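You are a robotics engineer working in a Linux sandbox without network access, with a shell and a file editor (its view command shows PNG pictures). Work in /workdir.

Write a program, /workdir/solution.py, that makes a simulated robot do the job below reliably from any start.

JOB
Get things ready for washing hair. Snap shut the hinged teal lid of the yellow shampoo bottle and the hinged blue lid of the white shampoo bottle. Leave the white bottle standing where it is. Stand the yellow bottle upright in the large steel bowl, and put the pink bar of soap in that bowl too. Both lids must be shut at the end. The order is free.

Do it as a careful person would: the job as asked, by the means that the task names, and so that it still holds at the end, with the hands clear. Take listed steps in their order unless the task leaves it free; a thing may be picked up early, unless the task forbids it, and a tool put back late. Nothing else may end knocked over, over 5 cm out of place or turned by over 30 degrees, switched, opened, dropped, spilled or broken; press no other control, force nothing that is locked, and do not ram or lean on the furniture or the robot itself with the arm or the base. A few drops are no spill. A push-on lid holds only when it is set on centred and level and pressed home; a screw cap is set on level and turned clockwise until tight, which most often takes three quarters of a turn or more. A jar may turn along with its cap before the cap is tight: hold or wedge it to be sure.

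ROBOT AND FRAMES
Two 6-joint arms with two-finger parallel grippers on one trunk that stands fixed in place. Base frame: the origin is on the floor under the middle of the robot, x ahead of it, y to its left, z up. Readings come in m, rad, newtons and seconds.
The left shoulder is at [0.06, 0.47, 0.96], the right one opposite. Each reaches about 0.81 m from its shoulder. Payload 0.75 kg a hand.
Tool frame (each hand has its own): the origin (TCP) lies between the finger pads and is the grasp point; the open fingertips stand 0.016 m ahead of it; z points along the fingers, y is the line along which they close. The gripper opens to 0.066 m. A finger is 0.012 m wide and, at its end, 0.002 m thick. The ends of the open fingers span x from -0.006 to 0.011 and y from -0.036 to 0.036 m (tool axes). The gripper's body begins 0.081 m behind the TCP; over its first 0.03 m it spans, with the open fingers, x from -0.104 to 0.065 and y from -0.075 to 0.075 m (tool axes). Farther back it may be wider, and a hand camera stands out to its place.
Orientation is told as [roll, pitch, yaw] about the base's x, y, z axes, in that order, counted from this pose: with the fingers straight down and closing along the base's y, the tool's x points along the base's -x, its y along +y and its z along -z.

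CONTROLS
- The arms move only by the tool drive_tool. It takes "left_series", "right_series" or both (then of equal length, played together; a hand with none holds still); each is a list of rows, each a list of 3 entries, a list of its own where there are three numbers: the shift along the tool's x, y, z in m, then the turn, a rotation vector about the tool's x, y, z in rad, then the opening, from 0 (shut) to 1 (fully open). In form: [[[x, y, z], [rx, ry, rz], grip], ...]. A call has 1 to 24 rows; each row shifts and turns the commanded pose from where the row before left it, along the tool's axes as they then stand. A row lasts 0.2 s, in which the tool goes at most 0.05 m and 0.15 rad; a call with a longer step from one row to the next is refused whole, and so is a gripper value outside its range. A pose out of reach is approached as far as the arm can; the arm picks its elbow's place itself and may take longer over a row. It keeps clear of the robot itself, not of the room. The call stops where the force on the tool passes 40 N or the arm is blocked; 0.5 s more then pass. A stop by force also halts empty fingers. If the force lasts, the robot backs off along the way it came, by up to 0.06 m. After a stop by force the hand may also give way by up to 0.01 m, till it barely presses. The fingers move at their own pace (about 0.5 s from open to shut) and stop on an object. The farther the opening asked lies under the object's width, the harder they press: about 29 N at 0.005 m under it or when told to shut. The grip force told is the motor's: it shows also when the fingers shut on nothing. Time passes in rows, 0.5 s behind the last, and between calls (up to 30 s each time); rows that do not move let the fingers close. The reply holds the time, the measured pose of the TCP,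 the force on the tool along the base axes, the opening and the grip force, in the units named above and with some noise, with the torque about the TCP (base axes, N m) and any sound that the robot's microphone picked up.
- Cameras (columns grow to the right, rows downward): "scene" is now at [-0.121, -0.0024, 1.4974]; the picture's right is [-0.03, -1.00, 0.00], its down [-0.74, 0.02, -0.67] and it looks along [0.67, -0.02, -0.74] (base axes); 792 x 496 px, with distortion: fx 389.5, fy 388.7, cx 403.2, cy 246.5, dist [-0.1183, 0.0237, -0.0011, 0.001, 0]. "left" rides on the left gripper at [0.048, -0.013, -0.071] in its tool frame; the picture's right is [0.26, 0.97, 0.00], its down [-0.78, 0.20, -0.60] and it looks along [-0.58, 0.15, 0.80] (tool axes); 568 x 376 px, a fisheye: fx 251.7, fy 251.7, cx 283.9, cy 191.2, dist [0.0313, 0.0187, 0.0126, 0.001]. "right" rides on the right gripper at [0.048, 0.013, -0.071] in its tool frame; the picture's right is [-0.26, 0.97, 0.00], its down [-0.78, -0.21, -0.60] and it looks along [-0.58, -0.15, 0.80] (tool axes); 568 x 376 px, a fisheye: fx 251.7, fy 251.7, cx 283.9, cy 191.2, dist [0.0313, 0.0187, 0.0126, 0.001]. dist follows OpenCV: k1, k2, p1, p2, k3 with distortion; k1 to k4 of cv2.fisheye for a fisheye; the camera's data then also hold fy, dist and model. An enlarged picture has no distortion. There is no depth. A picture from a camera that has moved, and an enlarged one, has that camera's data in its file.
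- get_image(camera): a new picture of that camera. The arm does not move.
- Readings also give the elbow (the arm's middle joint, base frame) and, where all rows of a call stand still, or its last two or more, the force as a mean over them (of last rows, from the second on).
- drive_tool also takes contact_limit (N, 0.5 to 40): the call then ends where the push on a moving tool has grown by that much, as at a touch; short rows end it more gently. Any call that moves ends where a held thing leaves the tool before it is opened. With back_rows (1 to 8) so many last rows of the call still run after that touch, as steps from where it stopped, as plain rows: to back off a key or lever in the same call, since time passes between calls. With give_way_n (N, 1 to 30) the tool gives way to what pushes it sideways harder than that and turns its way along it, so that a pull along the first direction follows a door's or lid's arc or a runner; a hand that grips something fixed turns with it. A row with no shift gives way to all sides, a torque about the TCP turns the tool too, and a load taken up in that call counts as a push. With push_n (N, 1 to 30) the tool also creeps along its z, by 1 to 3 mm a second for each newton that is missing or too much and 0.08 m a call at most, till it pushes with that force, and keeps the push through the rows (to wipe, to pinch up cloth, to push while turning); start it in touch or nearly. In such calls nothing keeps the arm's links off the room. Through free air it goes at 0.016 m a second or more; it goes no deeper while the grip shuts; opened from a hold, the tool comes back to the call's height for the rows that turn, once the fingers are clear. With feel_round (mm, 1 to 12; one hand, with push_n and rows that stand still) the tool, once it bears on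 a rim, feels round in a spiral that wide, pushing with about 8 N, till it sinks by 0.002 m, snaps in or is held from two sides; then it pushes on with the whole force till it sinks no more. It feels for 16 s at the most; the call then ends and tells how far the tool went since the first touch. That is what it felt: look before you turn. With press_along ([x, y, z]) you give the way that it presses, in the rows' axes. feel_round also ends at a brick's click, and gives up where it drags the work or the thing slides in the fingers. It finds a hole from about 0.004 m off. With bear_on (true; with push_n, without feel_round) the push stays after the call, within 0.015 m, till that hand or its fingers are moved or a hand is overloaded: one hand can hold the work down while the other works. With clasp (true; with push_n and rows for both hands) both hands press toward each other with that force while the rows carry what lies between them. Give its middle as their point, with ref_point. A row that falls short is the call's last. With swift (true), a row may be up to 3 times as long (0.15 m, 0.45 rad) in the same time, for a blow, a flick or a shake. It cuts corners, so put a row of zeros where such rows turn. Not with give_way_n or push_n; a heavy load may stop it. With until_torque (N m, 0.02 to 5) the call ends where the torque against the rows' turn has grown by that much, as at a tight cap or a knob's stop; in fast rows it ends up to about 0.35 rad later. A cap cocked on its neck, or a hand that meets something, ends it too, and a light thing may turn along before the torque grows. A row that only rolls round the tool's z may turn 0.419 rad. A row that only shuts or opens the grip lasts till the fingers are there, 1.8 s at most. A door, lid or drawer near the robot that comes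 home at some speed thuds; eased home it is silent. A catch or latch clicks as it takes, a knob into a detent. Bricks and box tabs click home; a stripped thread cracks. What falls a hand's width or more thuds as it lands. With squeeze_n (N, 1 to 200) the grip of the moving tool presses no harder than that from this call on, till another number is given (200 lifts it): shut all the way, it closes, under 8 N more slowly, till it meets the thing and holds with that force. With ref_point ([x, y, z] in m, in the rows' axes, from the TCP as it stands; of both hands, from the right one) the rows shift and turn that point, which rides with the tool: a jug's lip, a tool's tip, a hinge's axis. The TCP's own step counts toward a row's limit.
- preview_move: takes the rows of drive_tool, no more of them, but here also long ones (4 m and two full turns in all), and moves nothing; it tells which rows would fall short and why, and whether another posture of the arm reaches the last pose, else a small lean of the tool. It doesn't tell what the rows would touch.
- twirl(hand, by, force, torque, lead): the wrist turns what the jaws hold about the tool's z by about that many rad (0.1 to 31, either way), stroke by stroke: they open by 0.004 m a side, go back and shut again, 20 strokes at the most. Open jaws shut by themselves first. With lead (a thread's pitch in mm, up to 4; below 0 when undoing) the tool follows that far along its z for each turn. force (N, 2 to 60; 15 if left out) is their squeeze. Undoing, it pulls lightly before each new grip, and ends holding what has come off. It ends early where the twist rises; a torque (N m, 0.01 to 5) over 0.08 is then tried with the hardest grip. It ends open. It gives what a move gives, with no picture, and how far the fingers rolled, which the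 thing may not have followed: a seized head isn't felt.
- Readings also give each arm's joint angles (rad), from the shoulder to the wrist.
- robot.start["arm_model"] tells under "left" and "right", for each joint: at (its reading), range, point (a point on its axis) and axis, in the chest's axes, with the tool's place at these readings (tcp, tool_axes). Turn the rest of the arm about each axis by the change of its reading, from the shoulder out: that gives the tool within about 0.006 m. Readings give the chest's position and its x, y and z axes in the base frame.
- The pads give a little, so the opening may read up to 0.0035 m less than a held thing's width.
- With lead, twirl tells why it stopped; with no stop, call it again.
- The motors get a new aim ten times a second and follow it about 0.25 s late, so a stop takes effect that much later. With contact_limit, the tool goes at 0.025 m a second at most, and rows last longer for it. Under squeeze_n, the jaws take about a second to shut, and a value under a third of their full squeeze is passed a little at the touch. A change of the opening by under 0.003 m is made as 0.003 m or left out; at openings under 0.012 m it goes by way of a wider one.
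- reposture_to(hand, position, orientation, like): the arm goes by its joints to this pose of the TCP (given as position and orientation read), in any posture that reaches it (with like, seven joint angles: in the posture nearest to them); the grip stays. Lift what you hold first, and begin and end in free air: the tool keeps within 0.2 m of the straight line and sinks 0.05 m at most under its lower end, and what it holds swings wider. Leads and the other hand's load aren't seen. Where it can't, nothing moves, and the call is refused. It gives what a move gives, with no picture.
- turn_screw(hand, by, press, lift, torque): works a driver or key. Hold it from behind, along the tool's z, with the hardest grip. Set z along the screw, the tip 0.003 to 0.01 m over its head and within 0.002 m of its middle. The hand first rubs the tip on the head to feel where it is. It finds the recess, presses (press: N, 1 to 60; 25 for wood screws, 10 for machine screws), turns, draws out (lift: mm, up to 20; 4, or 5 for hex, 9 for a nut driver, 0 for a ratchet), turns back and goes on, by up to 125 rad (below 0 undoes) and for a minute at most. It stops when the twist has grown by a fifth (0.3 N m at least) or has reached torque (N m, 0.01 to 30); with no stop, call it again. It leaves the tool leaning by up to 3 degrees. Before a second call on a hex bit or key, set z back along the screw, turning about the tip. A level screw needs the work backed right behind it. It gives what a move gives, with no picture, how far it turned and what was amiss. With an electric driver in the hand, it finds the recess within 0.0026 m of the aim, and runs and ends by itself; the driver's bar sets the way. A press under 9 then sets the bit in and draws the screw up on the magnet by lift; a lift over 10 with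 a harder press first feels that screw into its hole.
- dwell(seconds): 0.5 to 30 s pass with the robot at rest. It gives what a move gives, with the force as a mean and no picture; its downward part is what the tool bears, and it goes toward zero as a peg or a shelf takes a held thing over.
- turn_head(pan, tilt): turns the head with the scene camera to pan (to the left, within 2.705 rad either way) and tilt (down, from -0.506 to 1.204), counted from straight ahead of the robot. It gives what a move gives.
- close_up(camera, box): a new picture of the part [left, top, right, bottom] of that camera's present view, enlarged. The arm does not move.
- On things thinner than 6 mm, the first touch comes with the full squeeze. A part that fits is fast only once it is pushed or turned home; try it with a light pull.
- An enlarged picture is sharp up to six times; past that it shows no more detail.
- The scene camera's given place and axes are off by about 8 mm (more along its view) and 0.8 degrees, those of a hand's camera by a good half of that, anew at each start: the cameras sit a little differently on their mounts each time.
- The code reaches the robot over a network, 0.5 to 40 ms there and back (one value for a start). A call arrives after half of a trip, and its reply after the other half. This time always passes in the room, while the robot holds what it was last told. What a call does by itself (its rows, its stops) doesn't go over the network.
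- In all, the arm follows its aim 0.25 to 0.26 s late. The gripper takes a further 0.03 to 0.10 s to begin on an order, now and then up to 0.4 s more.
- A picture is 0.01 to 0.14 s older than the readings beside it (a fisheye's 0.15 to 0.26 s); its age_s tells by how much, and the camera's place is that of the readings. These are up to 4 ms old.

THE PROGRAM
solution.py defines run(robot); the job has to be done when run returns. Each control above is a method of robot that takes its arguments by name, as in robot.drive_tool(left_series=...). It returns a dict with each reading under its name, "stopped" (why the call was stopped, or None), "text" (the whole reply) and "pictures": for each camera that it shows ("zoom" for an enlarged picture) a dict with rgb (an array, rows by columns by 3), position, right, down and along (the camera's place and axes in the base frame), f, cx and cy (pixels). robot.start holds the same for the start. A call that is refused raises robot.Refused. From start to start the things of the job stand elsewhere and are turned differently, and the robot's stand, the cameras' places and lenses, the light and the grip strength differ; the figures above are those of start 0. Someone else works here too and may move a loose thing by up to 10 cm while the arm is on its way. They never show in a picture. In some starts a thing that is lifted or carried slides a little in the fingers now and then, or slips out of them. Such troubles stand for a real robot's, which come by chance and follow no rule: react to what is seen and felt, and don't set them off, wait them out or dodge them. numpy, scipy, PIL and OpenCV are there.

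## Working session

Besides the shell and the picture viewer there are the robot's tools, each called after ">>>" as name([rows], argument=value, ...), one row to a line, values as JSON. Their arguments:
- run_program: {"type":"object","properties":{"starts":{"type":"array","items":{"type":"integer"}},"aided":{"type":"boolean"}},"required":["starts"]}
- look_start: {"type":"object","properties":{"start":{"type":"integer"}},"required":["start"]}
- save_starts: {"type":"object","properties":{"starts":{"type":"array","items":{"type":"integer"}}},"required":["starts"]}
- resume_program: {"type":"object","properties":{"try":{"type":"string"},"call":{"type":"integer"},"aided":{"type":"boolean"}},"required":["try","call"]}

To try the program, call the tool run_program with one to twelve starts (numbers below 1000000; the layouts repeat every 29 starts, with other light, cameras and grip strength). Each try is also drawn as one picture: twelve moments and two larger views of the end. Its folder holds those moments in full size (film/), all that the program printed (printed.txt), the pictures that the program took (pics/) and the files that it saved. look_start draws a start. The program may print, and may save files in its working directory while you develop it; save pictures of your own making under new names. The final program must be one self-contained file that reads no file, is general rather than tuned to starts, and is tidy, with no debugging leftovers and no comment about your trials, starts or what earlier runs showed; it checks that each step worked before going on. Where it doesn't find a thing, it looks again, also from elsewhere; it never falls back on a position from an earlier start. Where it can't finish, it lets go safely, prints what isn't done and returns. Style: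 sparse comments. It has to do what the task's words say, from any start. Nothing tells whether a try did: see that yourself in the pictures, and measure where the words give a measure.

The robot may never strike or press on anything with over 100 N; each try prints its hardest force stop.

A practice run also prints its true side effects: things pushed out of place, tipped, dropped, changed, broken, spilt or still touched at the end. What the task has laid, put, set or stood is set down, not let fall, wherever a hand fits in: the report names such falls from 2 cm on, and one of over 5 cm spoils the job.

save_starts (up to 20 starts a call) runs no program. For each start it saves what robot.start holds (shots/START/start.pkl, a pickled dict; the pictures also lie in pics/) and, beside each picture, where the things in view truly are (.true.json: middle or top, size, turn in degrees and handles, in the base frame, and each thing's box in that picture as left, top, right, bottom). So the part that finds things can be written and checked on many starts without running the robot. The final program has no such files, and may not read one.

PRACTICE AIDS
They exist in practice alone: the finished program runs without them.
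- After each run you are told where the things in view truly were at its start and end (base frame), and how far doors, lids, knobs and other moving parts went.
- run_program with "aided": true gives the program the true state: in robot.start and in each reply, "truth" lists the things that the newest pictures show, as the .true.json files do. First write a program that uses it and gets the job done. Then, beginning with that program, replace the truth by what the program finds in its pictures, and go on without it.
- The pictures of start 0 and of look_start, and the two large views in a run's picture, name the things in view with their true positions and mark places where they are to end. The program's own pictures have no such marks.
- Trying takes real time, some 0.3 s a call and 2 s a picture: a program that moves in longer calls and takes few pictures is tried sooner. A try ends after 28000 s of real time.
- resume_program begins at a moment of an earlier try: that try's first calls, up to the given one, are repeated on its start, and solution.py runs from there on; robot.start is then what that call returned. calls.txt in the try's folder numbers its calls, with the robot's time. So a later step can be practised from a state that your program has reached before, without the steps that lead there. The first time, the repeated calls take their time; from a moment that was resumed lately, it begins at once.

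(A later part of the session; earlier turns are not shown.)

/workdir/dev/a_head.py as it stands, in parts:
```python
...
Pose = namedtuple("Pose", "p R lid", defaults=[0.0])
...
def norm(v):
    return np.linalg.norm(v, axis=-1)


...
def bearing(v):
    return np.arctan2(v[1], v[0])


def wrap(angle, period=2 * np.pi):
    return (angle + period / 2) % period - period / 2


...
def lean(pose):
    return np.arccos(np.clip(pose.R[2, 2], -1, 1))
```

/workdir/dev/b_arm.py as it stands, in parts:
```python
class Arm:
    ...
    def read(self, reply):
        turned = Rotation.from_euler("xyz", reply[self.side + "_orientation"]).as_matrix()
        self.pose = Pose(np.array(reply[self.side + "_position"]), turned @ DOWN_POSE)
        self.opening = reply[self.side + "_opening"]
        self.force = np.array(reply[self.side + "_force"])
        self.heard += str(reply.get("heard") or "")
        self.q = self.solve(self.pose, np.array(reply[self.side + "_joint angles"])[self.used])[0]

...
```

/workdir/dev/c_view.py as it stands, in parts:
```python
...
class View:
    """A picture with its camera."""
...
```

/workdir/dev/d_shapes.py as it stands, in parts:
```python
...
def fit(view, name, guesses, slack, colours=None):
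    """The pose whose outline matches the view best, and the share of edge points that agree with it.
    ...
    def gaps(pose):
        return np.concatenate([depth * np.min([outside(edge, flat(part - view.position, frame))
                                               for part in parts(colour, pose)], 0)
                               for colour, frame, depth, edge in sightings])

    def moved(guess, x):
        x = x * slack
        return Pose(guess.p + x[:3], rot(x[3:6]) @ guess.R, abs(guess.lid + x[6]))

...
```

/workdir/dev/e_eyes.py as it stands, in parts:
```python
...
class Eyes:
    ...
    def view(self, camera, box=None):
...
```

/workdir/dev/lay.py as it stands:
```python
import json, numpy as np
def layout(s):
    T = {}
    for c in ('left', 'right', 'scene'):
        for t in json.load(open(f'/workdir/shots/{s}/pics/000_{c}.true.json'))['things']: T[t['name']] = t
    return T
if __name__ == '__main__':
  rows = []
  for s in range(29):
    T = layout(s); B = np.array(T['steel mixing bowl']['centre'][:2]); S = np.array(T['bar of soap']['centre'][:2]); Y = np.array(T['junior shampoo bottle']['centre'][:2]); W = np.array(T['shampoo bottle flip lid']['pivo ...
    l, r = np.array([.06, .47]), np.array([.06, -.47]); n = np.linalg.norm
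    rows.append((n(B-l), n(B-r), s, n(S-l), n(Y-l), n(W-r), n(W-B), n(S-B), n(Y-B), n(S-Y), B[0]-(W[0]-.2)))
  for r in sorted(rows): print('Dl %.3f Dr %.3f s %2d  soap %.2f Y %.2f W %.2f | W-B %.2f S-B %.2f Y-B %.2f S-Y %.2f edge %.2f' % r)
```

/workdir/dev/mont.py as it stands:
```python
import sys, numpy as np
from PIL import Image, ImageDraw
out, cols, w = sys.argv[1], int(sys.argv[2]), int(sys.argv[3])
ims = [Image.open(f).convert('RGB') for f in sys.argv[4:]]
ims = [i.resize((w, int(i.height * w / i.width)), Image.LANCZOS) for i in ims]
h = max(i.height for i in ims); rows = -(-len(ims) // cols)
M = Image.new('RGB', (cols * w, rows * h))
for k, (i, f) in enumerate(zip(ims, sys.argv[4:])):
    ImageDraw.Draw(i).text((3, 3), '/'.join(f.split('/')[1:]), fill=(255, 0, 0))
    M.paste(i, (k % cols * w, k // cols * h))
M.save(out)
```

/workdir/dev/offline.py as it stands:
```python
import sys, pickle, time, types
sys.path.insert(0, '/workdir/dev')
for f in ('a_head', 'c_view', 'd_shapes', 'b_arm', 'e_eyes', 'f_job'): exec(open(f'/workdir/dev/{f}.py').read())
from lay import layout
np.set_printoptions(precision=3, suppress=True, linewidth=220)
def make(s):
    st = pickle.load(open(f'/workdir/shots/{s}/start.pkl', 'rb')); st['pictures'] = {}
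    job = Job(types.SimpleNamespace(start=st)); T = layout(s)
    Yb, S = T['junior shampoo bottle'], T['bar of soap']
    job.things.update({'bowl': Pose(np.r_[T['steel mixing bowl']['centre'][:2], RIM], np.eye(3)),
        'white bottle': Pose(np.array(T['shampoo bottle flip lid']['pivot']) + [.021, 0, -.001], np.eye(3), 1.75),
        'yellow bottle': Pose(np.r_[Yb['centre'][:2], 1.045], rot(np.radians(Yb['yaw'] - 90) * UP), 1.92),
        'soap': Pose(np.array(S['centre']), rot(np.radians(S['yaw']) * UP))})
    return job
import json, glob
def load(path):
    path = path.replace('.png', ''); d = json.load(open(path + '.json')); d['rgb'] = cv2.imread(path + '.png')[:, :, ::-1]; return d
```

```bash
cd /workdir; sed -n 92,150p runs/055_start308/log.txt | grep -v "white bottle\|yellow bottle" | cut -c1-230
```

```text
  #74 l t=87.2 to [0.493 0.335 0.907] err [-1.9  0.7 -1.4] 0.7d F [5. 0. 6.] q [ 1.53 -0.01  1.21 -1.74] dq 0.01 op 0.0659 
  fit25 soap q=1.00 p [0.485 0.322 0.869] yaw 63 up [ 2.8 -0.8] lid 0 moved [-0.9  2.1 -2. ] | err [-1.8 -2.6  3.9] -3.0d lid 0 0.0s
  #76 l t=88.8 to [0.492 0.337 0.875] err [ 2.2 -1.5 -0.1] 0.6d F [ 5. -2.  6.] q [ 1.57  0.01  1.12 -1.75] dq 0.01 op 0.0659 
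> grasp soap
  #77 grip 0.0 0.0525 32.4 s[0.488, 0.324, 0.865] y-115 t1
  #78 l t=92.2 to [0.492 0.337 0.95 ] err [-1.5  3.9 -0.4] 0.5d F [ -2.   1. -11.] q [ 1.47 -0.01  1.33 -1.75] dq 0.02 op 0.0523 s[0.485, 0.329, 0.938] y-115 t5
  fit26 soap q=0.67 p [0.481 0.331 0.946] yaw 66 up [-3.7 -7.4] lid 0 moved [-0.9  3.6  1.9] | err [-4.3  2.3  7.7] 1.1d lid 0 0.0s
  #80 l t=94.5 to [0.491 0.341 1.018] err [-0.3 -0.2 -1.4] 0.2d F [ -2.   1. -11.] q [ 1.29 -0.01  1.53 -1.75] dq 0.01 op 0.0523 s[0.485, 0.329, 1.005] y-114 t5
> deliver_soap
> plan_meeting
< plan_meeting 4.6s ((0.7554486215765535), (Pose(p=([0.532, 0.006, 1.145]), R=([[ 0.985, 0. , 0.174], [ 0.174, -0. , -0.985], [-0. , 1. , -0. ]]), lid=0.0), Pose(p=([-0.022, -0. , -0.004]), R=([[-0.174, 0. , 0.985], [ 0. , -1. , 0
> hand_over
  ?? call 82 left hand out of reach, approached as far as the arm can: row 1 (row 1: the arm can't take that pose from this posture; short by 0.018 m and 0.105 rad) [ 0.56  0.38  0.    1.14 -0.75  0.03 -0.92] [-0.28 -0.45  0.    1
< hand_over TROUBLE the left arm did not get there: it fell short
< deliver_soap TROUBLE the left arm did not get there: it fell short
< take_soap TROUBLE the left arm did not get there: it fell short
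> take_stock
  survey: missing [] score 0.73 shift [-0.003 -0.007  0.003] bowl err [7. 1.] s[0.625, 0.091, 1.229] y-118 t96
> deliver_soap
> plan_meeting
< plan_meeting 3.3s ((0.7574028332225732), (Pose(p=([0.532, 0.006, 1.145]), R=([[ 0.985, 0. , 0.174], [ 0.174, -0. , -0.985], [-0. , 1. , -0. ]]), lid=0.0), Pose(p=([-0.022, -0. , -0.004]), R=([[-0.174, 0. , 0.985], [ 0. , -1. , 0
> hand_over
  #87 l t=110.4 to [0.532 0.006 1.145] err [-2.4 -3.6 -0.1] 1.0d F [-17.   9.  -4.] q [ 1.09 -1.47 -0.86 -0.16] dq 0.01 op 0.0519 s[0.514, -0.019, 1.136] y-168 t93
  fit29 soap q=0.99 p [ 0.515 -0.012  1.146] yaw 11 up [-10.6  56.3] lid 0 moved [-2.6 -8.6  5.9] | err [1.  7.2 9.5] -1.4d lid 0 0.0s
  #91 r t=122.9 to [ 0.423 -0.046  1.142] err [ 2.8 -1.1 -9. ] 1.0d F [ 1. -3.  4.] q [ 1.76  1.16 -0.84  0.58] dq 0.01 op 0.0659 s[0.515, -0.019, 1.136] y-168 t93
  fit30 soap q=0.99 p [ 0.518 -0.022  1.132] yaw 6 up [-5.8 57. ] lid 0 moved [  3.5 -10.  -13.6] | err [ 3.5 -2.7 -4.1] -6.3d lid 0 0.0s
  fit31 soap q=0.98 p [ 0.518 -0.019  1.132] yaw 8 up [-8.4 56.6] lid 0 moved [-0.6  3.   0.4] | err [ 2.9  0.3 -3.7] -3.6d lid 0 0.0s
  #94 r t=124.6 to [ 0.468 -0.035  1.131] err [ 2.6 -0.1  1.4] 0.1d F [ -8. -13.  -2.] q [ 1.59  1.18 -0.79  0.56] dq 0.01 op 0.0659 s[0.515, -0.019, 1.135] y-168 t93
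  fit32 soap q=0.97 p [ 0.518 -0.02   1.134] yaw 4 up [-4.4 57.1] lid 0 moved [ 0.3 -1.   1.7] | err [ 3.2 -0.8 -1. ] -7.8d lid 0 0.0s
  #96 r t=125.8 to [ 0.496 -0.025  1.132] err [0.3 0.1 2.1] 0.3d F [ -9. -16.  -0.] q [ 1.45  1.15 -0.86  0.53] dq 0.00 op 0.0659 s[0.516, -0.019, 1.135] y-168 t93
> grasp soap
  #97 grip 0.0 0.0525 33.0 s[0.516, -0.019, 1.136] y-168 t93
  #98 grip 1.0 0.0659 0.0 s[0.517, -0.019, 1.136] y-168 t93
  #99 l t=130.6 to [0.518 0.082 1.143] err [-1.2  3.   2.2] 0.2d F [19. -9.  1.] q [ 1.4  -1.43 -1.01 -0.27] dq 0.01 op 0.0659 s[0.517, -0.018, 1.136] y-168 t93
  ?? call 100 left hand out of reach, approached as far as the arm can: row 11 (row 11: the arm can't take that pose from this posture; short by 0.031 m and 0.122 rad) [ 0.19  0.13  0.    1.43 -1.18 -0.02 -0.05] [ 1.02  0.44  0.  
< hand_over TROUBLE the left arm did not get there: it fell short
< deliver_soap TROUBLE the left arm did not get there: it fell short
> take_stock
  #101 l t=138.1 to [0.25 0.52 1.2 ] err [-8.3 -0.6  5.7] 2.0d F [ 8.  1. 11.] q [ 1.5   0.02  2.07 -0.27] dq 0.03 op 0.0659 s[0.518, -0.018, 1.136] y-168 t93
  #102 l t=139.2 to [0.25 0.52 1.2 ] err [ 1.3  2.2 -2.4] 0.8d F [-2.  2.  5.] q [ 1.5  -0.    2.06 -0.26] dq 0.01 op 0.0659 s[0.518, -0.018, 1.135] y-168 t93
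  survey: missing [] score 0.48 shift [-0.003 -0.007  0.003] bowl err [6. 1.] 
> deliver_soap
> lay_soap
  #107 r t=144.2 to [ 0.595 -0.028  1.05 ] err [-1.1  1.4 -2.9] 0.5d F [-25. -20. -10.] q [ 0.69 -0.    0.86  0.01] dq 0.01 op 0.0525 s[0.605, -0.015, 1.032] y-147 t140
  fit35 soap q=0.87 p [ 0.609 -0.016  1.029] yaw 32 up [-30.8 -20.5] lid 0 moved [ 2.  -0.3 -3.8] | err [ 4.  -1.1 -3.2] -0.5d lid 0 0.0s
  survey: missing [] score 0.63 shift [-0.003 -0.007  0.003] bowl err [7. 1.] 
  #111 r t=147.4 to [ 0.622 -0.006  0.933] err [ 2.  -0.7  0.7] 0.2d F [-24. -20.   0.] q [ 0.68  0.    0.64 -0.01] dq 0.01 op 0.0525 s[0.635, 0.005, 0.92] y-147 t141
  #112 r t=148.9 to [ 0.624 -0.004  0.908] err [ 1.9 -1.   5.1] 0.5d F [2. 2. 8.] q [ 0.7   0.01  0.59 -0.01] dq 0.01 op 0.0525 s[0.637, 0.007, 0.899] y-146 t143 b[0.607, -0.015, 0.913] y4 t0
> release
  #113 grip 1.0 0.0659 0.1 s[0.62, -0.005, 0.869] y-147 t169 b[0.607, -0.015, 0.912] y4 t0
  #114 r t=152.0 to [ 0.622 -0.006  0.933] err [-0.7  3.6  3.4] 0.7d F [16. 13. -5.] q [ 0.68 -0.01  0.64  0.01] dq 0.01 op 0.0659 
  fit36 soap q=0.05 p [0.634 0.003 0.896] yaw 31 up [-27. -16.] lid 0 moved [-7.  -2.1  0.4] | err [14.1  8.3 26.7] -1.5d lid 0 0.0s
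  #116 r t=154.6 to [ 0.593 -0.029  1.057] err [ 2.8 -1.2 -6. ] 0.7d F [ 2.  3. -8.] q [ 0.68  0.01  0.87 -0.01] dq 0.01 op 0.0659 
> take_stock
  #118 r t=163.7 to [ 0.25 -0.52  1.2 ] err [-10.3  -1.7   1.2] 1.1d F [ 0.  2. -4.] q [ 1.52  0.02  2.07 -0.29] dq 0.04 op 0.0659 
```

```bash
cd /workdir; grep -n -B7 -A1 "sweep TROUBLE\|press TROUBLE\|lift_bottle TROUBLE" runs/055_start310/log.txt | cut -c1-200; echo; grep -B22 -A12 "stand_bottle TROUBLE" runs/055_start311/log.txt | cut -c1-210
```

```text
46-> sweep yellow bottle
47-> plan_sweep yellow bottle
48-< plan_sweep 0.2s ((-1.9315906529710625), (1.1519173063162575))
49-  #40 l t=51.6 to [0.46  0.333 1.11 ] err [ 2.2 -1.3 -2.9] 0.8d F [-19.   1.  -5.] q [ 1.27  1.08  1.91 -1.5 ] dq 0.01 op 0.066 
50-  fit14 yellow bottle q=0.79 p [0.4   0.266 1.044] yaw 168 up [ -8.9 -13.5] lid 117 moved [-8.9  3.6 -2.8] | err [-0.8  1.7 -0.7] -7.7d lid 110.0 0.2s
51-  fit15 yellow bottle q=0.95 p [0.399 0.267 1.048] yaw 169 up [-0.4  4.2] lid 114 moved [  6.2  12.4 -16.1] | err [-2.4  2.2  3.3] -6.7d lid 110.0 0.2s
52-  fit16 yellow bottle q=0.81 p [0.4   0.267 1.044] yaw 167 up [-10.2 -14.9] lid 118 moved [ 1.7 -3.1 -1.1] | err [-1.   2.6 -1.2] -8.8d lid 110.0 0.2s
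53:< sweep TROUBLE the yellow bottle is not where it was
54-< shut TROUBLE the yellow bottle is not where it was
--
62-> sweep yellow bottle
63-> plan_sweep yellow bottle
64-< plan_sweep 0.3s ((-1.9321014080362577), (1.1519173063162575))
65-  #50 l t=62.8 to [0.46  0.333 1.114] err [ 1.6 -1.9 -4.7] 0.5d F [-19.   0.  -6.] q [ 1.26  1.08  1.93 -1.49] dq 0.01 op 0.066 
66-  fit20 yellow bottle q=0.83 p [0.401 0.267 1.044] yaw 166 up [-10.8 -15.9] lid 119 moved [-8.1  4.7 -3.3] | err [-0.1  2.7 -1.3] -9.1d lid 110.0 0.2s
67-  fit21 yellow bottle q=0.93 p [0.4   0.268 1.048] yaw 169 up [-1.6  2.8] lid 115 moved [  8.6  14.7 -19.1] | err [-1.4  2.9  2.9] -6.9d lid 110.0 0.1s
68-  fit22 yellow bottle q=0.80 p [0.4   0.268 1.043] yaw 166 up [-11.4 -15.6] lid 119 moved [ 2.1 -2.1 -3.3] | err [-0.7  3.2 -1.5] -9.5d lid 110.0 0.1s
69:< sweep TROUBLE the yellow bottle is not where it was
70-< shut TROUBLE the yellow bottle is not where it was

  #142 l t=182.9 to [0.611 0.265 1.068] err [2.2 1.  2.1] 0.7d F [-20.   3.  -3.] q [ 1.43  1.13  0.8  -1.41] dq 0.01 op 0.066 
  #143 l t=184.0 to [0.611 0.265 1.068] err [-1.  -0.  -1.2] 0.8d F [21. -2.  1.] q [ 1.45  1.1   0.79 -1.4 ] dq 0.01 op 0.066 
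  fit51 yellow bottle q=0.83 p [0.623 0.242 1.06 ] yaw -66 up [1.1 3.2] lid 3 moved [-3.  -2.7  2.2] | err [ 7.7 17.9 15. ] 0.9d lid -0.0 0.0s
  #145 l t=185.4 to [0.624 0.241 1.056] err [ 0.  -0.8  1.8] 0.7d F [-16.   4.  -1.] q [ 1.37  1.12  0.76 -1.38] dq 0.01 op 0.066 
> grasp yellow bottle
  #146 grip 0.0 0.0386 25.9 y[0.616, 0.224, 0.948] y24 t1
  #147 l t=188.7 to [0.625 0.239 1.078] err [ -1.1   0.3 -12.2] 1.4d F [  1.   0. -14.] q [ 1.33  1.05  0.79 -1.3 ] dq 0.01 op 0.0386 y[0.615, 0.227, 0.954] y24 t2
  fit52 yellow bottle q=0.90 p [0.62  0.244 1.066] yaw -72 up [2.6 3.1] lid 3 moved [-1.6  1.8 -0.6] | err [ 3.1 18.4 14.4] -5.5d lid -0.0 0.0s
  #149 l t=191.7 to [0.625 0.239 1.203] err [-0.9  0.3  3.2] 0.1d F [-13.   3.  -8.] q [ 0.83  0.79  1.06 -0.85] dq 0.01 op 0.0386 y[0.622, 0.233, 1.091] y27 t1 ylid 0.0
> stand_bottle
  #150 l t=195.3 to [0.525 0.017 1.189] err [ 0.2 -2.3 -0.2] 0.6d F [-21.  22. -20.] q [ 0.83 -0.    0.78 -0.07] dq 0.02 op 0.0385 y[0.532, 0.024, 1.079] y37 t7
  fit53 yellow bottle q=0.79 p [0.523 0.016 1.19 ] yaw -58 up [-0.9 -0.5] lid 3 moved [ 1.9 -2.2 -0.2] | err [-3.8  2.1 12.6] -4.7d lid 0.0 0.0s
  survey: missing [] score 0.60 shift [ 0.009 -0.007 -0.002] bowl err [5. 2.] ylid -0.0
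  fit54 yellow bottle q=0.96 p [0.524 0.014 1.182] yaw -56 up [-3.8 -6.7] lid 3 moved [ 1.3 -2.7 -1.7] | err [-2.5 -0.6  5.2] -2.4d lid -0.0 0.0s
  #156 l t=198.5 to [0.545 0.001 1.106] err [ 1.9 -0.8 -2.8] 0.3d F [ 23. -22.   3.] q [1.06 0.05 0.47 0.02] dq 0.01 op 0.0385 y[0.545, -0.004, 0.992] y39 t1
  #157 l t=200.1 to [0.545 0.001 1.076] err [1.4 1.9 2.8] 0.7d F [ 22. -20.   2.] q [1.16 0.03 0.36 0.04] dq 0.02 op 0.0385 y[0.545, -0.004, 0.967] y39 t2 ylid 0.0
  #158 l t=202.8 to [ 0.57  -0.03   1.059] err [-2.4 -3.3  3.6] 0.6d F [-20.  21.  -7.] q [0.89 0.01 0.46 0.05] dq 0.02 op 0.0383 s[0.596, -0.055, 0.869] y-135 t179 y[0.559, -0.03, 0.952] y40 t5 ylid -0.0
> undo_turn
  fit55 yellow bottle q=0.93 p [ 0.567 -0.033  1.065] yaw -58 up [8.1 0.2] lid 3 moved [ 2.2 -1.3  1.4] | err [ 0.9  4.6 14.2] -8.0d lid -0.0 0.0s
  #160 l t=204.0 to [ 0.568 -0.028  1.058] err [-0.  -0.3  6.1] 0.8d F [ 22. -20.   2.] q [1.08 0.04 0.17 0.02] dq 0.02 op 0.0379 s[0.596, -0.057, 0.869] y-132 t180 y[0.559, -0.032, 0.952] y41 t5
  #161 nudge [ 567.4  -28.1 1063.9] [ 21. -20.   3.] tilt 72.7 
  #162 nudge [ 567.1  -27.3 1064. ] [ 19. -19.   4.] tilt 73.1 y[0.558, -0.031, 0.952] y41 t5
< stand_bottle TROUBLE the yellow bottle does not come down freely on the floor of the bowl
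< take_bottle TROUBLE the yellow bottle does not come down freely on the floor of the bowl
> take_stock
  #163 l t=209.1 to [ 0.55  -0.011  1.194] err [ 0.5 -0.9 -5.7] 0.8d F [  3.  -2. -11.] q [0.84 0.01 0.51 0.05] dq 0.01 op 0.0378 y[0.546, -0.01, 1.077] y43 t5 ylid 0.0
  fit56 white bottle q=1.00 p [ 0.577 -0.286  1.046] yaw 9 up [-2.4  0.5] lid 1 moved [-0.7  0.3  0.4] | err [-4.4  3.9  1.4] 9.0d lid -0.0 0.1s
  fit57 soap q=0.73 p [ 0.6   -0.053  0.869] yaw -132 up [-3.4  3. ] lid 0 moved [ 10.5 -17.2   2.3] | err [4.3 4.4 0.3] 0.2d lid 0 0.0s
  fit58 soap q=0.73 p [ 0.6   -0.053  0.869] yaw 48 up [ 3.7 -3.4] lid 0 moved [ 10.5 -17.2   2.3] | err [4.4 4.3 0.3] 0.5d lid 0 0.1s
  survey: missing [] score 0.61 shift [ 0.009 -0.007 -0.004] bowl err [3. 2.] y[0.546, -0.01, 1.078] y43 t5
> stand_bottle
  #168 l t=211.2 to [0.539 0.004 1.195] err [-3.4 -2.6  0.9] 0.5d F [ 20. -23.   6.] q [ 0.91 -0.5   0.57  0.59] dq 0.02 op 0.0378 y[0.535, 0.003, 1.09] y56 t4 ylid -0.0
  fit59 yellow bottle q=0.59 p [0.539 0.001 1.202] yaw -30 up [3.4 4.9] lid 3 moved [ 2.   2.8 10.7] | err [-0.3  2.2 13.6] 3.6d lid -0.0 0.1s
  survey: missing [] score 0.61 shift [ 0.009 -0.007 -0.003] bowl err [4. 2.] y[0.534, 0.004, 1.089] y56 t4
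  fit60 yellow bottle q=0.96 p [ 0.539 -0.001  1.189] yaw -34 up [ 3.1 -3.5] lid 3 moved [ 0.4 -2.   0.4] | err [0.1 0.2 1.5] -0.3d lid -0.0 0.0s
```

```bash
cd /workdir; ls runs/055_start310 | head -20; python dev/mont.py /tmp/m.png 2 640 runs/055_start310/fit14.jpg runs/055_start310/fit15.jpg; sed -n 95,175p dev/d_shapes.py
```

```text
calls.txt
film
film.png
fit01.jpg
fit02.jpg
fit03.jpg
fit04.jpg
fit04.pkl
fit05.jpg
fit05.pkl
fit06.jpg
fit06.pkl
fit07.jpg
fit07.pkl
fit08.jpg
fit08.pkl
fit09.jpg
fit09.pkl
fit10.jpg
fit10.pkl
def fit(view, name, guesses, slack, colours=None):
    """The pose whose outline matches the view best, and the share of edge points that agree with it.

    slack tells how far a guess may be off: three shifts, three turns and the lid's angle.
    """
    def flat(vectors, frame):
        local = vectors @ frame
        return local[:, :2] / np.maximum(local[:, 2:], 0.005)

    sightings = []
    for colour in colours or COLOURS_OF[name]:
        corners = np.vstack([part for guess in guesses for part in parts(colour, guess)])
        middle = (corners.min(0) + corners.max(0)) / 2
        along, depth = unit(middle - view.position), norm(middle - view.position)
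        across = unit(np.cross(view.axes[1], along))
        frame = np.c_[across, np.cross(along, across), along]
        rays = view.outline(colour, middle, 0.6 * norm(corners - middle).max() + slack[0])
        edge = flat(rays[rays @ along > 0.3], frame)
        if len(edge) >= 20 and colour in ("pink", "yellow"):
            edge = edge[depth * outside(edge, edge) > -0.002]
        if len(edge) >= 20 and colour == "yellow" and view.fisheye:
            # From close by, an edge that faces the foot is that of the label.
            cap, below = flat(put([0 * UP, -0.06 * UP], guesses[0]) - view.position, frame)
            edge = edge[depth * outside(edge + 0.01 / depth * unit(below - cap), edge) < 0.005]
        if len(edge) >= 20:
            sightings.append((colour, frame, depth, edge))
    if not sightings:
        return None, 0.0

    def gaps(pose):
        return np.concatenate([depth * np.min([outside(edge, flat(part - view.position, frame))
                                               for part in parts(colour, pose)], 0)
                               for colour, frame, depth, edge in sightings])

    def moved(guess, x):
        x = x * slack
        return Pose(guess.p + x[:3], rot(x[3:6]) @ guess.R, abs(guess.lid + x[6]))

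    def residuals(x, guess, width):
        gap = gaps(moved(guess, x)) / width
        return np.r_[np.sign(gap) * np.sqrt(np.log1p(gap ** 2) * 40 * len(sightings) / len(gap)), x]

    def refined(guess, x, width):
        result = least_squares(residuals, x, args=(guess, width), max_nfev=10, ftol=1e-3)
        if view.fisheye:
            return result.cost, guess, result.x
        # With no finger in front of it, a lid must lie where the picture shows its colour.
        middle = parts(COLOURS_OF[name][0], moved(guess, result.x))[0 if name == "soap" else 1]
        middle = 0.6 * middle + 0.4 * middle.mean(0)
        return result.cost - 25 * view.sample(mask, view.project(middle)[None]).mean(), guess, result.x

    mask = view.mask(COLOURS_OF[name][0])
    tries = [(0, guess, np.zeros(7)) for guess in guesses]
    for width, keep in ((0.008, 5), (0.0025, 3), (0.0008, 1)):
        tries = sorted((refined(guess, x, width) for _, guess, x in tries), key=lambda tried: tried[0])[:keep]
    pose = moved(*tries[0][1:])
    return pose, np.mean(np.abs(gaps(pose)) < 0.0016)
```

View /tmp/m.png

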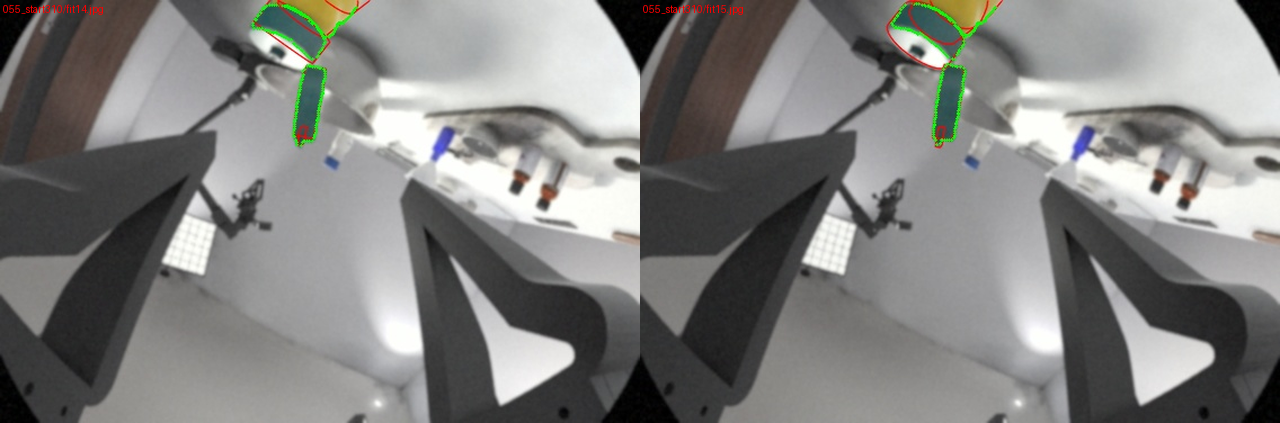

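```bash
cd /workdir; cat dev/dbg.py; ls runs/*/fit*.pkl | wc -l; cat dev/c_view.py
```

```text
import sys, pickle, time, traceback
np.set_printoptions(precision=3, suppress=True, linewidth=220)
TRUTH = {}
NAMES = {'soap': 'bar of soap', 'yellow bottle': 'junior shampoo bottle', 'white bottle': 'shampoo bottle', 'bowl': 'steel mixing bowl'}
LOG = open('log.txt', 'w', buffering=1) if __name__ != '__main__' else sys.stdout
def log(*a): print(*a, file=LOG)
def note(rep):
    t = rep.get('truth')
    if isinstance(t, dict): t = t.get('things', t)
    if t is not None:
        TRUTH.clear(); TRUTH.update({x['name']: x for x in t})
    return rep
def tstate():
    out = []
    for k, n in NAMES.items():
        t = TRUTH.get(n); l = TRUTH.get(n + ' flip lid')
        if t: out.append((k, f"{k[0]}{t['centre']} y{t['yaw']:.0f} t{t['tilt']}"))
        if l: out.append((k + 'l', f"{k[0]}lid {l['now']}"))
    new = [v for k, v in out if SHOWN.get(k) != v]; SHOWN.update(out)
    return ' '.join(new)
SHOWN = {}
class Spy:
    def __init__(self, robot): self.r = robot; self.start = note(robot.start); self.Refused = robot.Refused; self.last = robot.start; self.n = 0
    def __getattr__(self, k):
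        f = getattr(self.r, k)
        def g(*a, **kw):
            rep = note(f(*a, **kw)); self.n += 1
            if 'left_force' in rep: self.last = rep
            if rep.get('stopped') or rep.get('heard'): log(f'  !! call {self.n}', rep.get('stopped'), rep.get('heard'), self.last['left_force'], self.last['right_force'])
            if k == 'drive_tool' and ('short' in rep['text'] or 'reach' in rep['text']): log('  ?? call', self.n, ' '.join(l for l in rep['text'].split(chr(10)) if 'short' in l or 'reach' in l)[:500], np.round(rep['left_joint angles'], 2), np.round(rep['right_joint angles'], 2))
            return rep
        return g
_follow = Arm.follow
def follow(self, track, *a, **k):
    _follow(self, track, *a, **k); g = self.tool(track[-1]); r = self.robot.last
    log(f"  #{self.robot.n} {self.side[0]} t={r['t']} to", g.p, 'err', np.round((self.pose.p - g.p) * 1e3, 1), f"{np.degrees(norm(rotvec(self.pose.R @ g.R.T))):.1f}d F", np.round(r[self.side + '_force']), 'q', np.round(self.q[2:], 2), 'dq %.2f' % np.abs(self.q - track[-1]).max(), 'op', self.opening, tstate())
    tau(self)
def tau(self):
    r = self.robot.last; tool, axes, points = self.chain(self.q)
    J = np.vstack([np.cross(axes, tool.p - points).T, axes.T]); t = J.T @ np.r_[r[self.side + '_force'], r[self.side + '_torque']]
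    print(self.robot.n, self.sign, int(bool(self.holds)), *self.q.round(4), *self.lead.round(2), *t.round(3), *r[self.side + '_force'], file=TAU)
TAU = open('tau.txt', 'w', buffering=1)
Arm.follow = follow
_set_grip = Arm.set_grip
def set_grip(self, g):
    _set_grip(self, g); log(f'  #{self.robot.n} grip', g, self.opening, self.robot.last[self.side + '_grip_force'], tstate())
Arm.set_grip = set_grip
_nudge = Arm.nudge
def nudge(self, *a):
    _nudge(self, *a); log(f'  #{self.robot.n} nudge', self.pose.p * 1e3, np.round(self.robot.last[self.side + '_force']), 'tilt %.1f' % np.degrees(np.arccos(-self.pose.R[2, 2])), tstate())
Arm.nudge = nudge
def true_pose(name):
    t = TRUTH.get(NAMES[name]); l = TRUTH.get(NAMES[name] + ' flip lid')
    if l:
        ax = unit(l['axis']); u = unit(np.cross(UP, ax)); return np.array(l['pivot']) + .021 * u - .001 * UP, bearing(u), l['now']
    if t and name == 'soap': return np.array(t['centre']), np.radians(t['yaw']), 0
    if t and name != 'bowl': return np.array(t['centre']) + .098 * UP, np.radians(t['yaw'] - 90), None
_fit = fit; COUNT = [0]
def fit(view, name, guesses, slack, *a):
    t0 = time.time(); pose, q = _fit(view, name, guesses, slack, *a); COUNT[0] += 1; tp = true_pose(name)
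    if view.fisheye and name != 'soap':
        st = sys._getframe(); callers = []
        while st: callers.append(st.f_code.co_name); st = st.f_back
        t = TRUTH.get(NAMES[name]) or {}
        d = {k: v for k, v in vars(view).items() if k not in ('hsv', 'bowl')}; d['rgb'] = d['rgb'].astype(np.float16)
        pickle.dump(dict(view=d, name=name, guesses=[tuple(g) for g in guesses], slack=slack, truth=tp, tilt=t.get('tilt'), callers=[c for c in callers if c != 'g'][1:4]), open(f'fit{COUNT[0]:02d}.pkl', 'wb'))
    if pose is None: log(f'  fit{COUNT[0]} {name}: nothing')
    else: log(f'  fit{COUNT[0]} {name} q={q:.2f} p', pose.p, f'yaw {np.degrees(bearing(pose.R[:, 0])):.0f} up', np.round(np.degrees(pose.R[:2, 2]), 1), f'lid {np.degrees(pose.lid):.0f} moved', np.round((pose.p - guesses[0].p) * 1e3, 1), *(('| err', np.round((pose.p - tp[0]) * 1e3, 1), f'{np.degrees(wrap(bearing(pose.R[:, 0]) - tp[1], np.pi)):.1f}d lid', tp[2]) if tp else ()), f'{time.time() - t0:.1f}s')
    ims = []
    for view in [view]:
        im = (np.clip(view.rgb, 0, 1) ** .7 * 255).astype(np.uint8)[:, :, ::-1].copy(); P = pose or guesses[0]
        for c in COLOURS_OF[name]:
            for part in parts(c, P): cv2.polylines(im, [cv2.convexHull((np.clip(view.project(part), -3e3, 3e3) * 16).astype(np.int32))], True, (0, 0, 255), 1, cv2.LINE_AA, 4)
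            pts = np.vstack(parts(c, P)); r = view.outline(c, pts.mean(0), .6 * norm(pts - pts.mean(0)).max() + slack[0])
            for u in view.project(view.position + r): cv2.circle(im, tuple(np.round(u).astype(int)), 1, (0, 255, 0), -1)
        ims.append(cv2.resize(im, (568, 376)))
    cv2.imwrite(f'fit{COUNT[0]:02d}.jpg', np.vstack(ims))
    return pose, q
def traced(cls, *names):
    for n in names:
        def wrap_(f, n=n):
            def g(self, *a, **k):
                t0 = time.time(); log(f'> {n}', *[x for x in a if isinstance(x, (str, int, float))])
                try: r = f(self, *a, **k)
                except Trouble as e: log(f'< {n} TROUBLE {e}'); raise
                if n.startswith(('plan', 'find_bowl')): log(f'< {n} {time.time() - t0:.1f}s', ' '.join(str(r).replace('array', '').replace('np.float64', '').split())[:260])
                return r
            return g
        setattr(cls, n, wrap_(getattr(cls, n)))
traced(Job, *[n for n, f in vars(Job).items() if callable(f) and not isinstance(f, staticmethod) and n not in ('__init__', 'room', 'nearer_arm', 'park', 'close_in', 'in_bowl', 'undone', 'other', 'plan_lay', 'plan_takeover', 'check_hold', 'plan_stand', 'stand_way', 'lay_way', 'lifted', 'withdraw', 'steps_left', 'work', 'search', 'raise_load', 'righting_way')])
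_align = View.align; SCORE = [0]
def align(self, *a, **k):
    r = _align(self, *a, **k); SCORE[0] = r[1]; return r
View.align = align
_survey = Eyes.survey
def survey(self, names, *a):
    r = _survey(self, names, *a); b = TRUTH.get(NAMES['bowl'])
    log('  survey: missing', r, 'score %.2f' % SCORE[0], 'shift', self.scene_shift, *(('bowl err', np.round((self.things['bowl'].p - b['centre'])[:2] * 1e3)) if b and 'bowl' in self.things else ()), tstate()); return r
Eyes.survey = survey
DROP = "@DROP@"
_stand = Job.stand_bottle; DONE = []
def stand_bottle(self, arm):
    if DROP == 'table' and not DONE:
        DONE.append(1); rng = np.random.default_rng(int(abs(self.robot.start['left_force'][0]) * 1e3 + abs(arm.q[0]) * 1e5))
        b = compose(arm.pose, arm.held); t = Pose(b.p - .1 * UP, rot(rng.choice([-1, 1]) * .3 * b.R[:, 1]) @ b.R)
        arm.move(arm.reachable(compose(t, inverse(arm.held))), step=.015); arm.set_grip(1.0); arm.holds = None; self.robot.dwell(seconds=2); log('DROPPED', tstate()); raise Trouble('dropped on purpose')
    _stand(self, arm)
Job.stand_bottle = stand_bottle
_find = Eyes.find
def find(self, name, camera, view):
    if DROP == 'blind' and camera == 'scene' and name != 'white bottle' and name not in self.things and name not in DONE: return None
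    r = _find(self, name, camera, view)
    if r: DONE.append(name) if DROP == 'blind' else None
    return r
Eyes.find = find
_way = Job.lay_way; _sway = Job.plan_stand
if DROP == 'fail':
    def check_bowl(self): raise Trouble('injected')
    Eyes.check_bowl = check_bowl; TRIES = 2
_run = run
def run(robot):
    try: _run(Spy(robot))
    except Exception as e: log(traceback.format_exc()); print('CRASH', repr(e))
2351
# Hue range in degrees, least saturation and least brightness, after white balance.
COLOURS = {"yellow": (38, 62, 0.45, 0.10), "teal": (158, 202, 0.20, 0.03),
           "blue": (210, 235, 0.33, 0.10), "pink": (322, 358, 0.17, 0.10)}


class View:
    """A picture with its camera."""

    def __init__(self, picture, shift=0.0, bowl=None):
        self.bowl = bowl
        self.position = np.array(picture["position"], float) + shift
        self.axes = Rotation.from_matrix([picture[k] for k in ("right", "down", "along")]).as_matrix()
        f = picture["f"]
        self.K = np.array([[f, 0, picture["cx"]], [0, picture.get("fy", f), picture["cy"]], [0, 0, 1]], float)
        self.dist = np.array(picture.get("dist", np.zeros(5)), float)
        self.fisheye = picture.get("model") == "fisheye"
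        rgb = cv2.GaussianBlur(picture["rgb"].astype(np.float32) / 255, (0, 0), 0.8)
        self.size = np.array(rgb.shape[1::-1])
        top, low = rgb.max(2), rgb.min(2)
        grey = rgb[(top > 0.25) & (top < 0.97) & (low > 0.72 * top)]
        cast = np.median(grey / grey.mean(1, keepdims=True), 0) if len(grey) > 500 else np.ones(3)
        self.rgb = rgb / cast.astype(np.float32)
        self.hsv = cv2.cvtColor(self.rgb, cv2.COLOR_RGB2HSV)

    def project(self, points):
        x, y, z = np.moveaxis((points - self.position) @ self.axes.T, -1, 0)
        k = self.dist
        if self.fisheye:
            r = np.hypot(x, y) + 1e-9
            t = np.arctan2(r, z)
            gain = t * np.polyval([k[3], k[2], k[1], k[0], 1], t * t) / r
            u, v = x * gain, y * gain
        else:
            x, y = x / np.maximum(z, 1e-3), y / np.maximum(z, 1e-3)
            r2 = x * x + y * y
            gain = np.polyval([k[4], k[1], k[0], 1], r2) + 2 * k[2] * y + 2 * k[3] * x
            u, v = x * gain + k[3] * r2, y * gain + k[2] * r2
        return np.stack([u, v], -1) * np.diag(self.K)[:2] + self.K[:2, 2]

    def rays(self, pixels):
        model = cv2.fisheye if self.fisheye else cv2
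        flat = model.undistortPoints(np.reshape(pixels, (-1, 1, 2)).astype(float), self.K, self.dist)[:, 0]
        rays = np.c_[flat, np.ones(len(flat))] @ self.axes
        return rays / np.linalg.norm(rays, axis=1, keepdims=True)

    def at_height(self, pixels, z):
        rays = self.rays(pixels)
        return self.position + rays * ((z - self.position[2]) / np.minimum(rays[:, 2:], -0.02))

    def scale(self, point):
        """Pixels to a metre at that point."""
        return self.K[0, 0] / np.linalg.norm(point - self.position)

    def sample(self, image, pixels):
        pixels = pixels.astype(np.float32)
        return cv2.remap(image, pixels[..., 0], pixels[..., 1], cv2.INTER_LINEAR, borderMode=cv2.BORDER_REPLICATE)

    def mask(self, colour):
        low, high, saturation, value = COLOURS[colour]
        h, s, v = cv2.split(self.hsv)
        mask = ((h > low) & (h < high) & (s > saturation) & (v > value)).astype(np.uint8)
        square = np.ones((3, 3), np.uint8)
        return cv2.morphologyEx(cv2.morphologyEx(mask, cv2.MORPH_CLOSE, square), cv2.MORPH_OPEN, square)

    def blobs(self, colour):
        """Middles and areas of the patches of a colour, largest first."""
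        _, _, stats, middles = cv2.connectedComponentsWithStats(self.mask(colour))
        return [(middles[i], stats[i, 4]) for i in 1 + np.argsort(-stats[1:, 4])]

    def outline(self, colour, point, radius, count=160):
        """Rays to the edges of the patches of a colour that lie about a point."""
        mask = self.mask(colour)
        soft = cv2.GaussianBlur(mask.astype(np.float32), (0, 0), 1.5)
        slope = np.dstack(np.gradient(soft)[::-1])
        toward = point - self.position
        reach = np.cos(np.arctan(radius / np.linalg.norm(toward)))
        pieces = [c[:, 0] for c in cv2.findContours(mask, cv2.RETR_EXTERNAL, cv2.CHAIN_APPROX_NONE)[0]
                  if cv2.contourArea(c) > (0.008 * self.scale(point)) ** 2]
        pieces = [c for c in pieces if (self.rays(c) @ unit(toward)).max() > reach]
        if not pieces:
            return np.zeros((0, 3))
        largest = max(map(cv2.contourArea, pieces))
        edge = np.vstack([c for c in pieces if cv2.contourArea(c) > 0.2 * largest])
        edge = edge[np.all((edge > 4) & (edge < self.size - 5), axis=1)]
        if len(edge) < 12:
            return np.zeros((0, 3))
        edge = edge[np.linspace(0, len(edge) - 1, min(count, len(edge))).astype(int)]
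        out = -slope[edge[:, 1], edge[:, 0]]
        out /= np.linalg.norm(out, axis=1, keepdims=True) + 1e-9
        steps = np.arange(-3, 4.01, 0.5)
        profile = self.sample(self.rgb, edge[:, None] + steps[:, None] * out[:, None])
        change = np.linalg.norm(np.diff(profile, axis=1), axis=2) ** 3 + 1e-12
        offset = change @ (steps[1:] - 0.25) / change.sum(1)
        edge = edge + offset[:, None] * out
        free = profile[:, -1].max(1) > min(0.16, 0.4 * np.median(profile[:, 0].max(1)))
        if self.bowl:
            free &= np.abs(norm(self.at_height(edge, RIM) - self.bowl.p) - 0.125) > 0.009
        return self.rays(edge)[free]

    def edge_scores(self, wire, shifts, blur, signed):
        """How well a wire of short segments lies on edges of the picture, for each shift of it."""
        light = cv2.GaussianBlur(np.log(self.rgb.mean(2) + 0.05), (0, 0), blur)
        pixels = self.project(wire[:, 0] + shifts[:, None])
        along = unit(self.project(wire[:, 1] + shifts[:, None]) - pixels)
        slope = self.sample(np.dstack(np.gradient(light)[::-1]) * blur, pixels)
        across = slope[..., 1] * along[..., 0] - slope[..., 0] * along[..., 1]
        strength = (0.4 * across if signed else np.abs(across)) - 0.5 * np.abs(np.sum(slope * along, -1))
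        return np.tanh(strength / 0.06).mean(1)

    def align(self, wire, spread, signed=False):
        """The shift that lays a wire on the picture's edges, and its score."""
        middle = wire.mean((0, 1))
        along = unit(middle - self.position)
        across = unit(np.cross(self.axes[1], along))
        depth = 1 if signed else 3
        grid = np.array(list(product(range(-4, 5), repeat=3))) @ [across, np.cross(along, across), depth * along]
        shift, step = np.zeros(3), spread / 4
        while step > 0.0002:
            shifts = shift + step * grid
            scores = self.edge_scores(wire, shifts, max(0.8, 0.5 * step * self.scale(middle)), signed)
            shift, step = shifts[scores.argmax()], step / 2.5
        return shift, scores.max()
```

```bash
cd /workdir/dev; cat > t_glare.py <<'E'
from offline import *
from multiprocessing import Pool
src = open('/workdir/dev/d_shapes.py').read(); src = src[src.index('def fit('):]
def variant(*subs):
    s = src
    for a, b in subs: assert a in s; s = s.replace(a, b)
    d = dict(globals()); exec(s, d); return d['fit']
V = {'now': variant(),
     'in.5': variant(("np.log1p(gap ** 2) * 40", "np.log1p(gap ** 2) * np.where(view.fisheye & (gap < 0), 20, 40)")),
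     'cap': variant(("gap = gaps(moved(guess, x)) / width", "gap = gaps(moved(guess, x)) / width; gap = np.where(gap < 0, 2 * np.tanh(gap / 2), gap) if view.fisheye else gap")),
     'fine': variant(("((0.008, 5), (0.0025, 3), (0.0008, 1))", "((0.004, 5), (0.0016, 3), (0.0008, 1))"))}
def getview(d):
    v = View.__new__(View); vars(v).update(d['view']); v.bowl = None; v.rgb = v.rgb.astype(np.float32); v.hsv = cv2.cvtColor(v.rgb, cv2.COLOR_RGB2HSV); return v
def one(f):
    d = pickle.load(open(f, 'rb'))
    if 'sight' not in d['callers'] or d['truth'] is None or (d['tilt'] or 0) > 2: return None
    v = getview(d); out = {}
    for k, fn in list(V.items()) + [('tight', V['now'])]:
        sl = d['slack'] * ([1, 1, 1, .5, .5, 1, 1] if k == 'tight' else 1)
        p, q = fn(v, d['name'], [Pose(*g) for g in d['guesses']], sl)
        if p is None: return None
        out[k] = (q, np.degrees(lean(p)), p.p, np.degrees(p.lid) - (d['truth'][2] or 0), np.degrees(wrap(bearing(p.R[:, 0]) - d['truth'][1], np.pi)), p.R[:, 2])
    return f, d['name'], d['truth'], out
if __name__ == '__main__':
    F = sorted(glob.glob('/workdir/runs/0[45]*/fit*.pkl'))
    R = [r for r in Pool(2).map(one, F, 8) if r]; pickle.dump(R, open('/tmp/glare.pkl', 'wb')); print(len(R))
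    for k in R[0][3]:
        q, l, lid = [np.array([r[3][k][i] for r in R]) for i in (0, 1, 3)]
        dp = np.array([norm(r[3][k][2] - r[3]['now'][2]) for r in R]) * 1e3
        print(k, 'q', np.percentile(q, [1, 5, 50]).round(2), 'lean', np.percentile(l, [50, 90, 97, 99, 100]).round(1), 'n>9', (l > 9).sum(), 'lid', np.percentile(abs(lid), [50, 90, 99, 100]).round(0), 'dp', np.percentile(dp, [50, 90, 99]).round(1))
E
time python t_glare.py
```

```text
1483
now q [0.7  0.77 0.96] lean [ 3.   5.3  7.   8.3 76.7] n>9 11 lid [ 2.  5.  9. 32.] dp [0. 0. 0.]
in.5 q [0.7  0.76 0.96] lean [ 2.8  4.9  6.   7.2 78. ] n>9 5 lid [ 2.  5.  9. 15.] dp [0.8 1.9 5.6]
cap q [0.69 0.76 0.96] lean [ 2.9  5.   6.1  7.1 78. ] n>9 3 lid [ 2.  4.  8. 16.] dp [0.2 0.9 4. ]
fine q [0.7  0.77 0.96] lean [ 3.   5.4  7.   8.4 76.8] n>9 11 lid [ 2.  5.  9. 32.] dp [0.  0.1 0.4]
tight q [0.7  0.76 0.96] lean [ 2.4  4.5  5.5  6.5 74.6] n>9 4 lid [ 2.  5. 10. 31.] dp [0.1 0.6 2. ]
real	6m21.095s
user	12m3.474s
sys	0m28.793s
```

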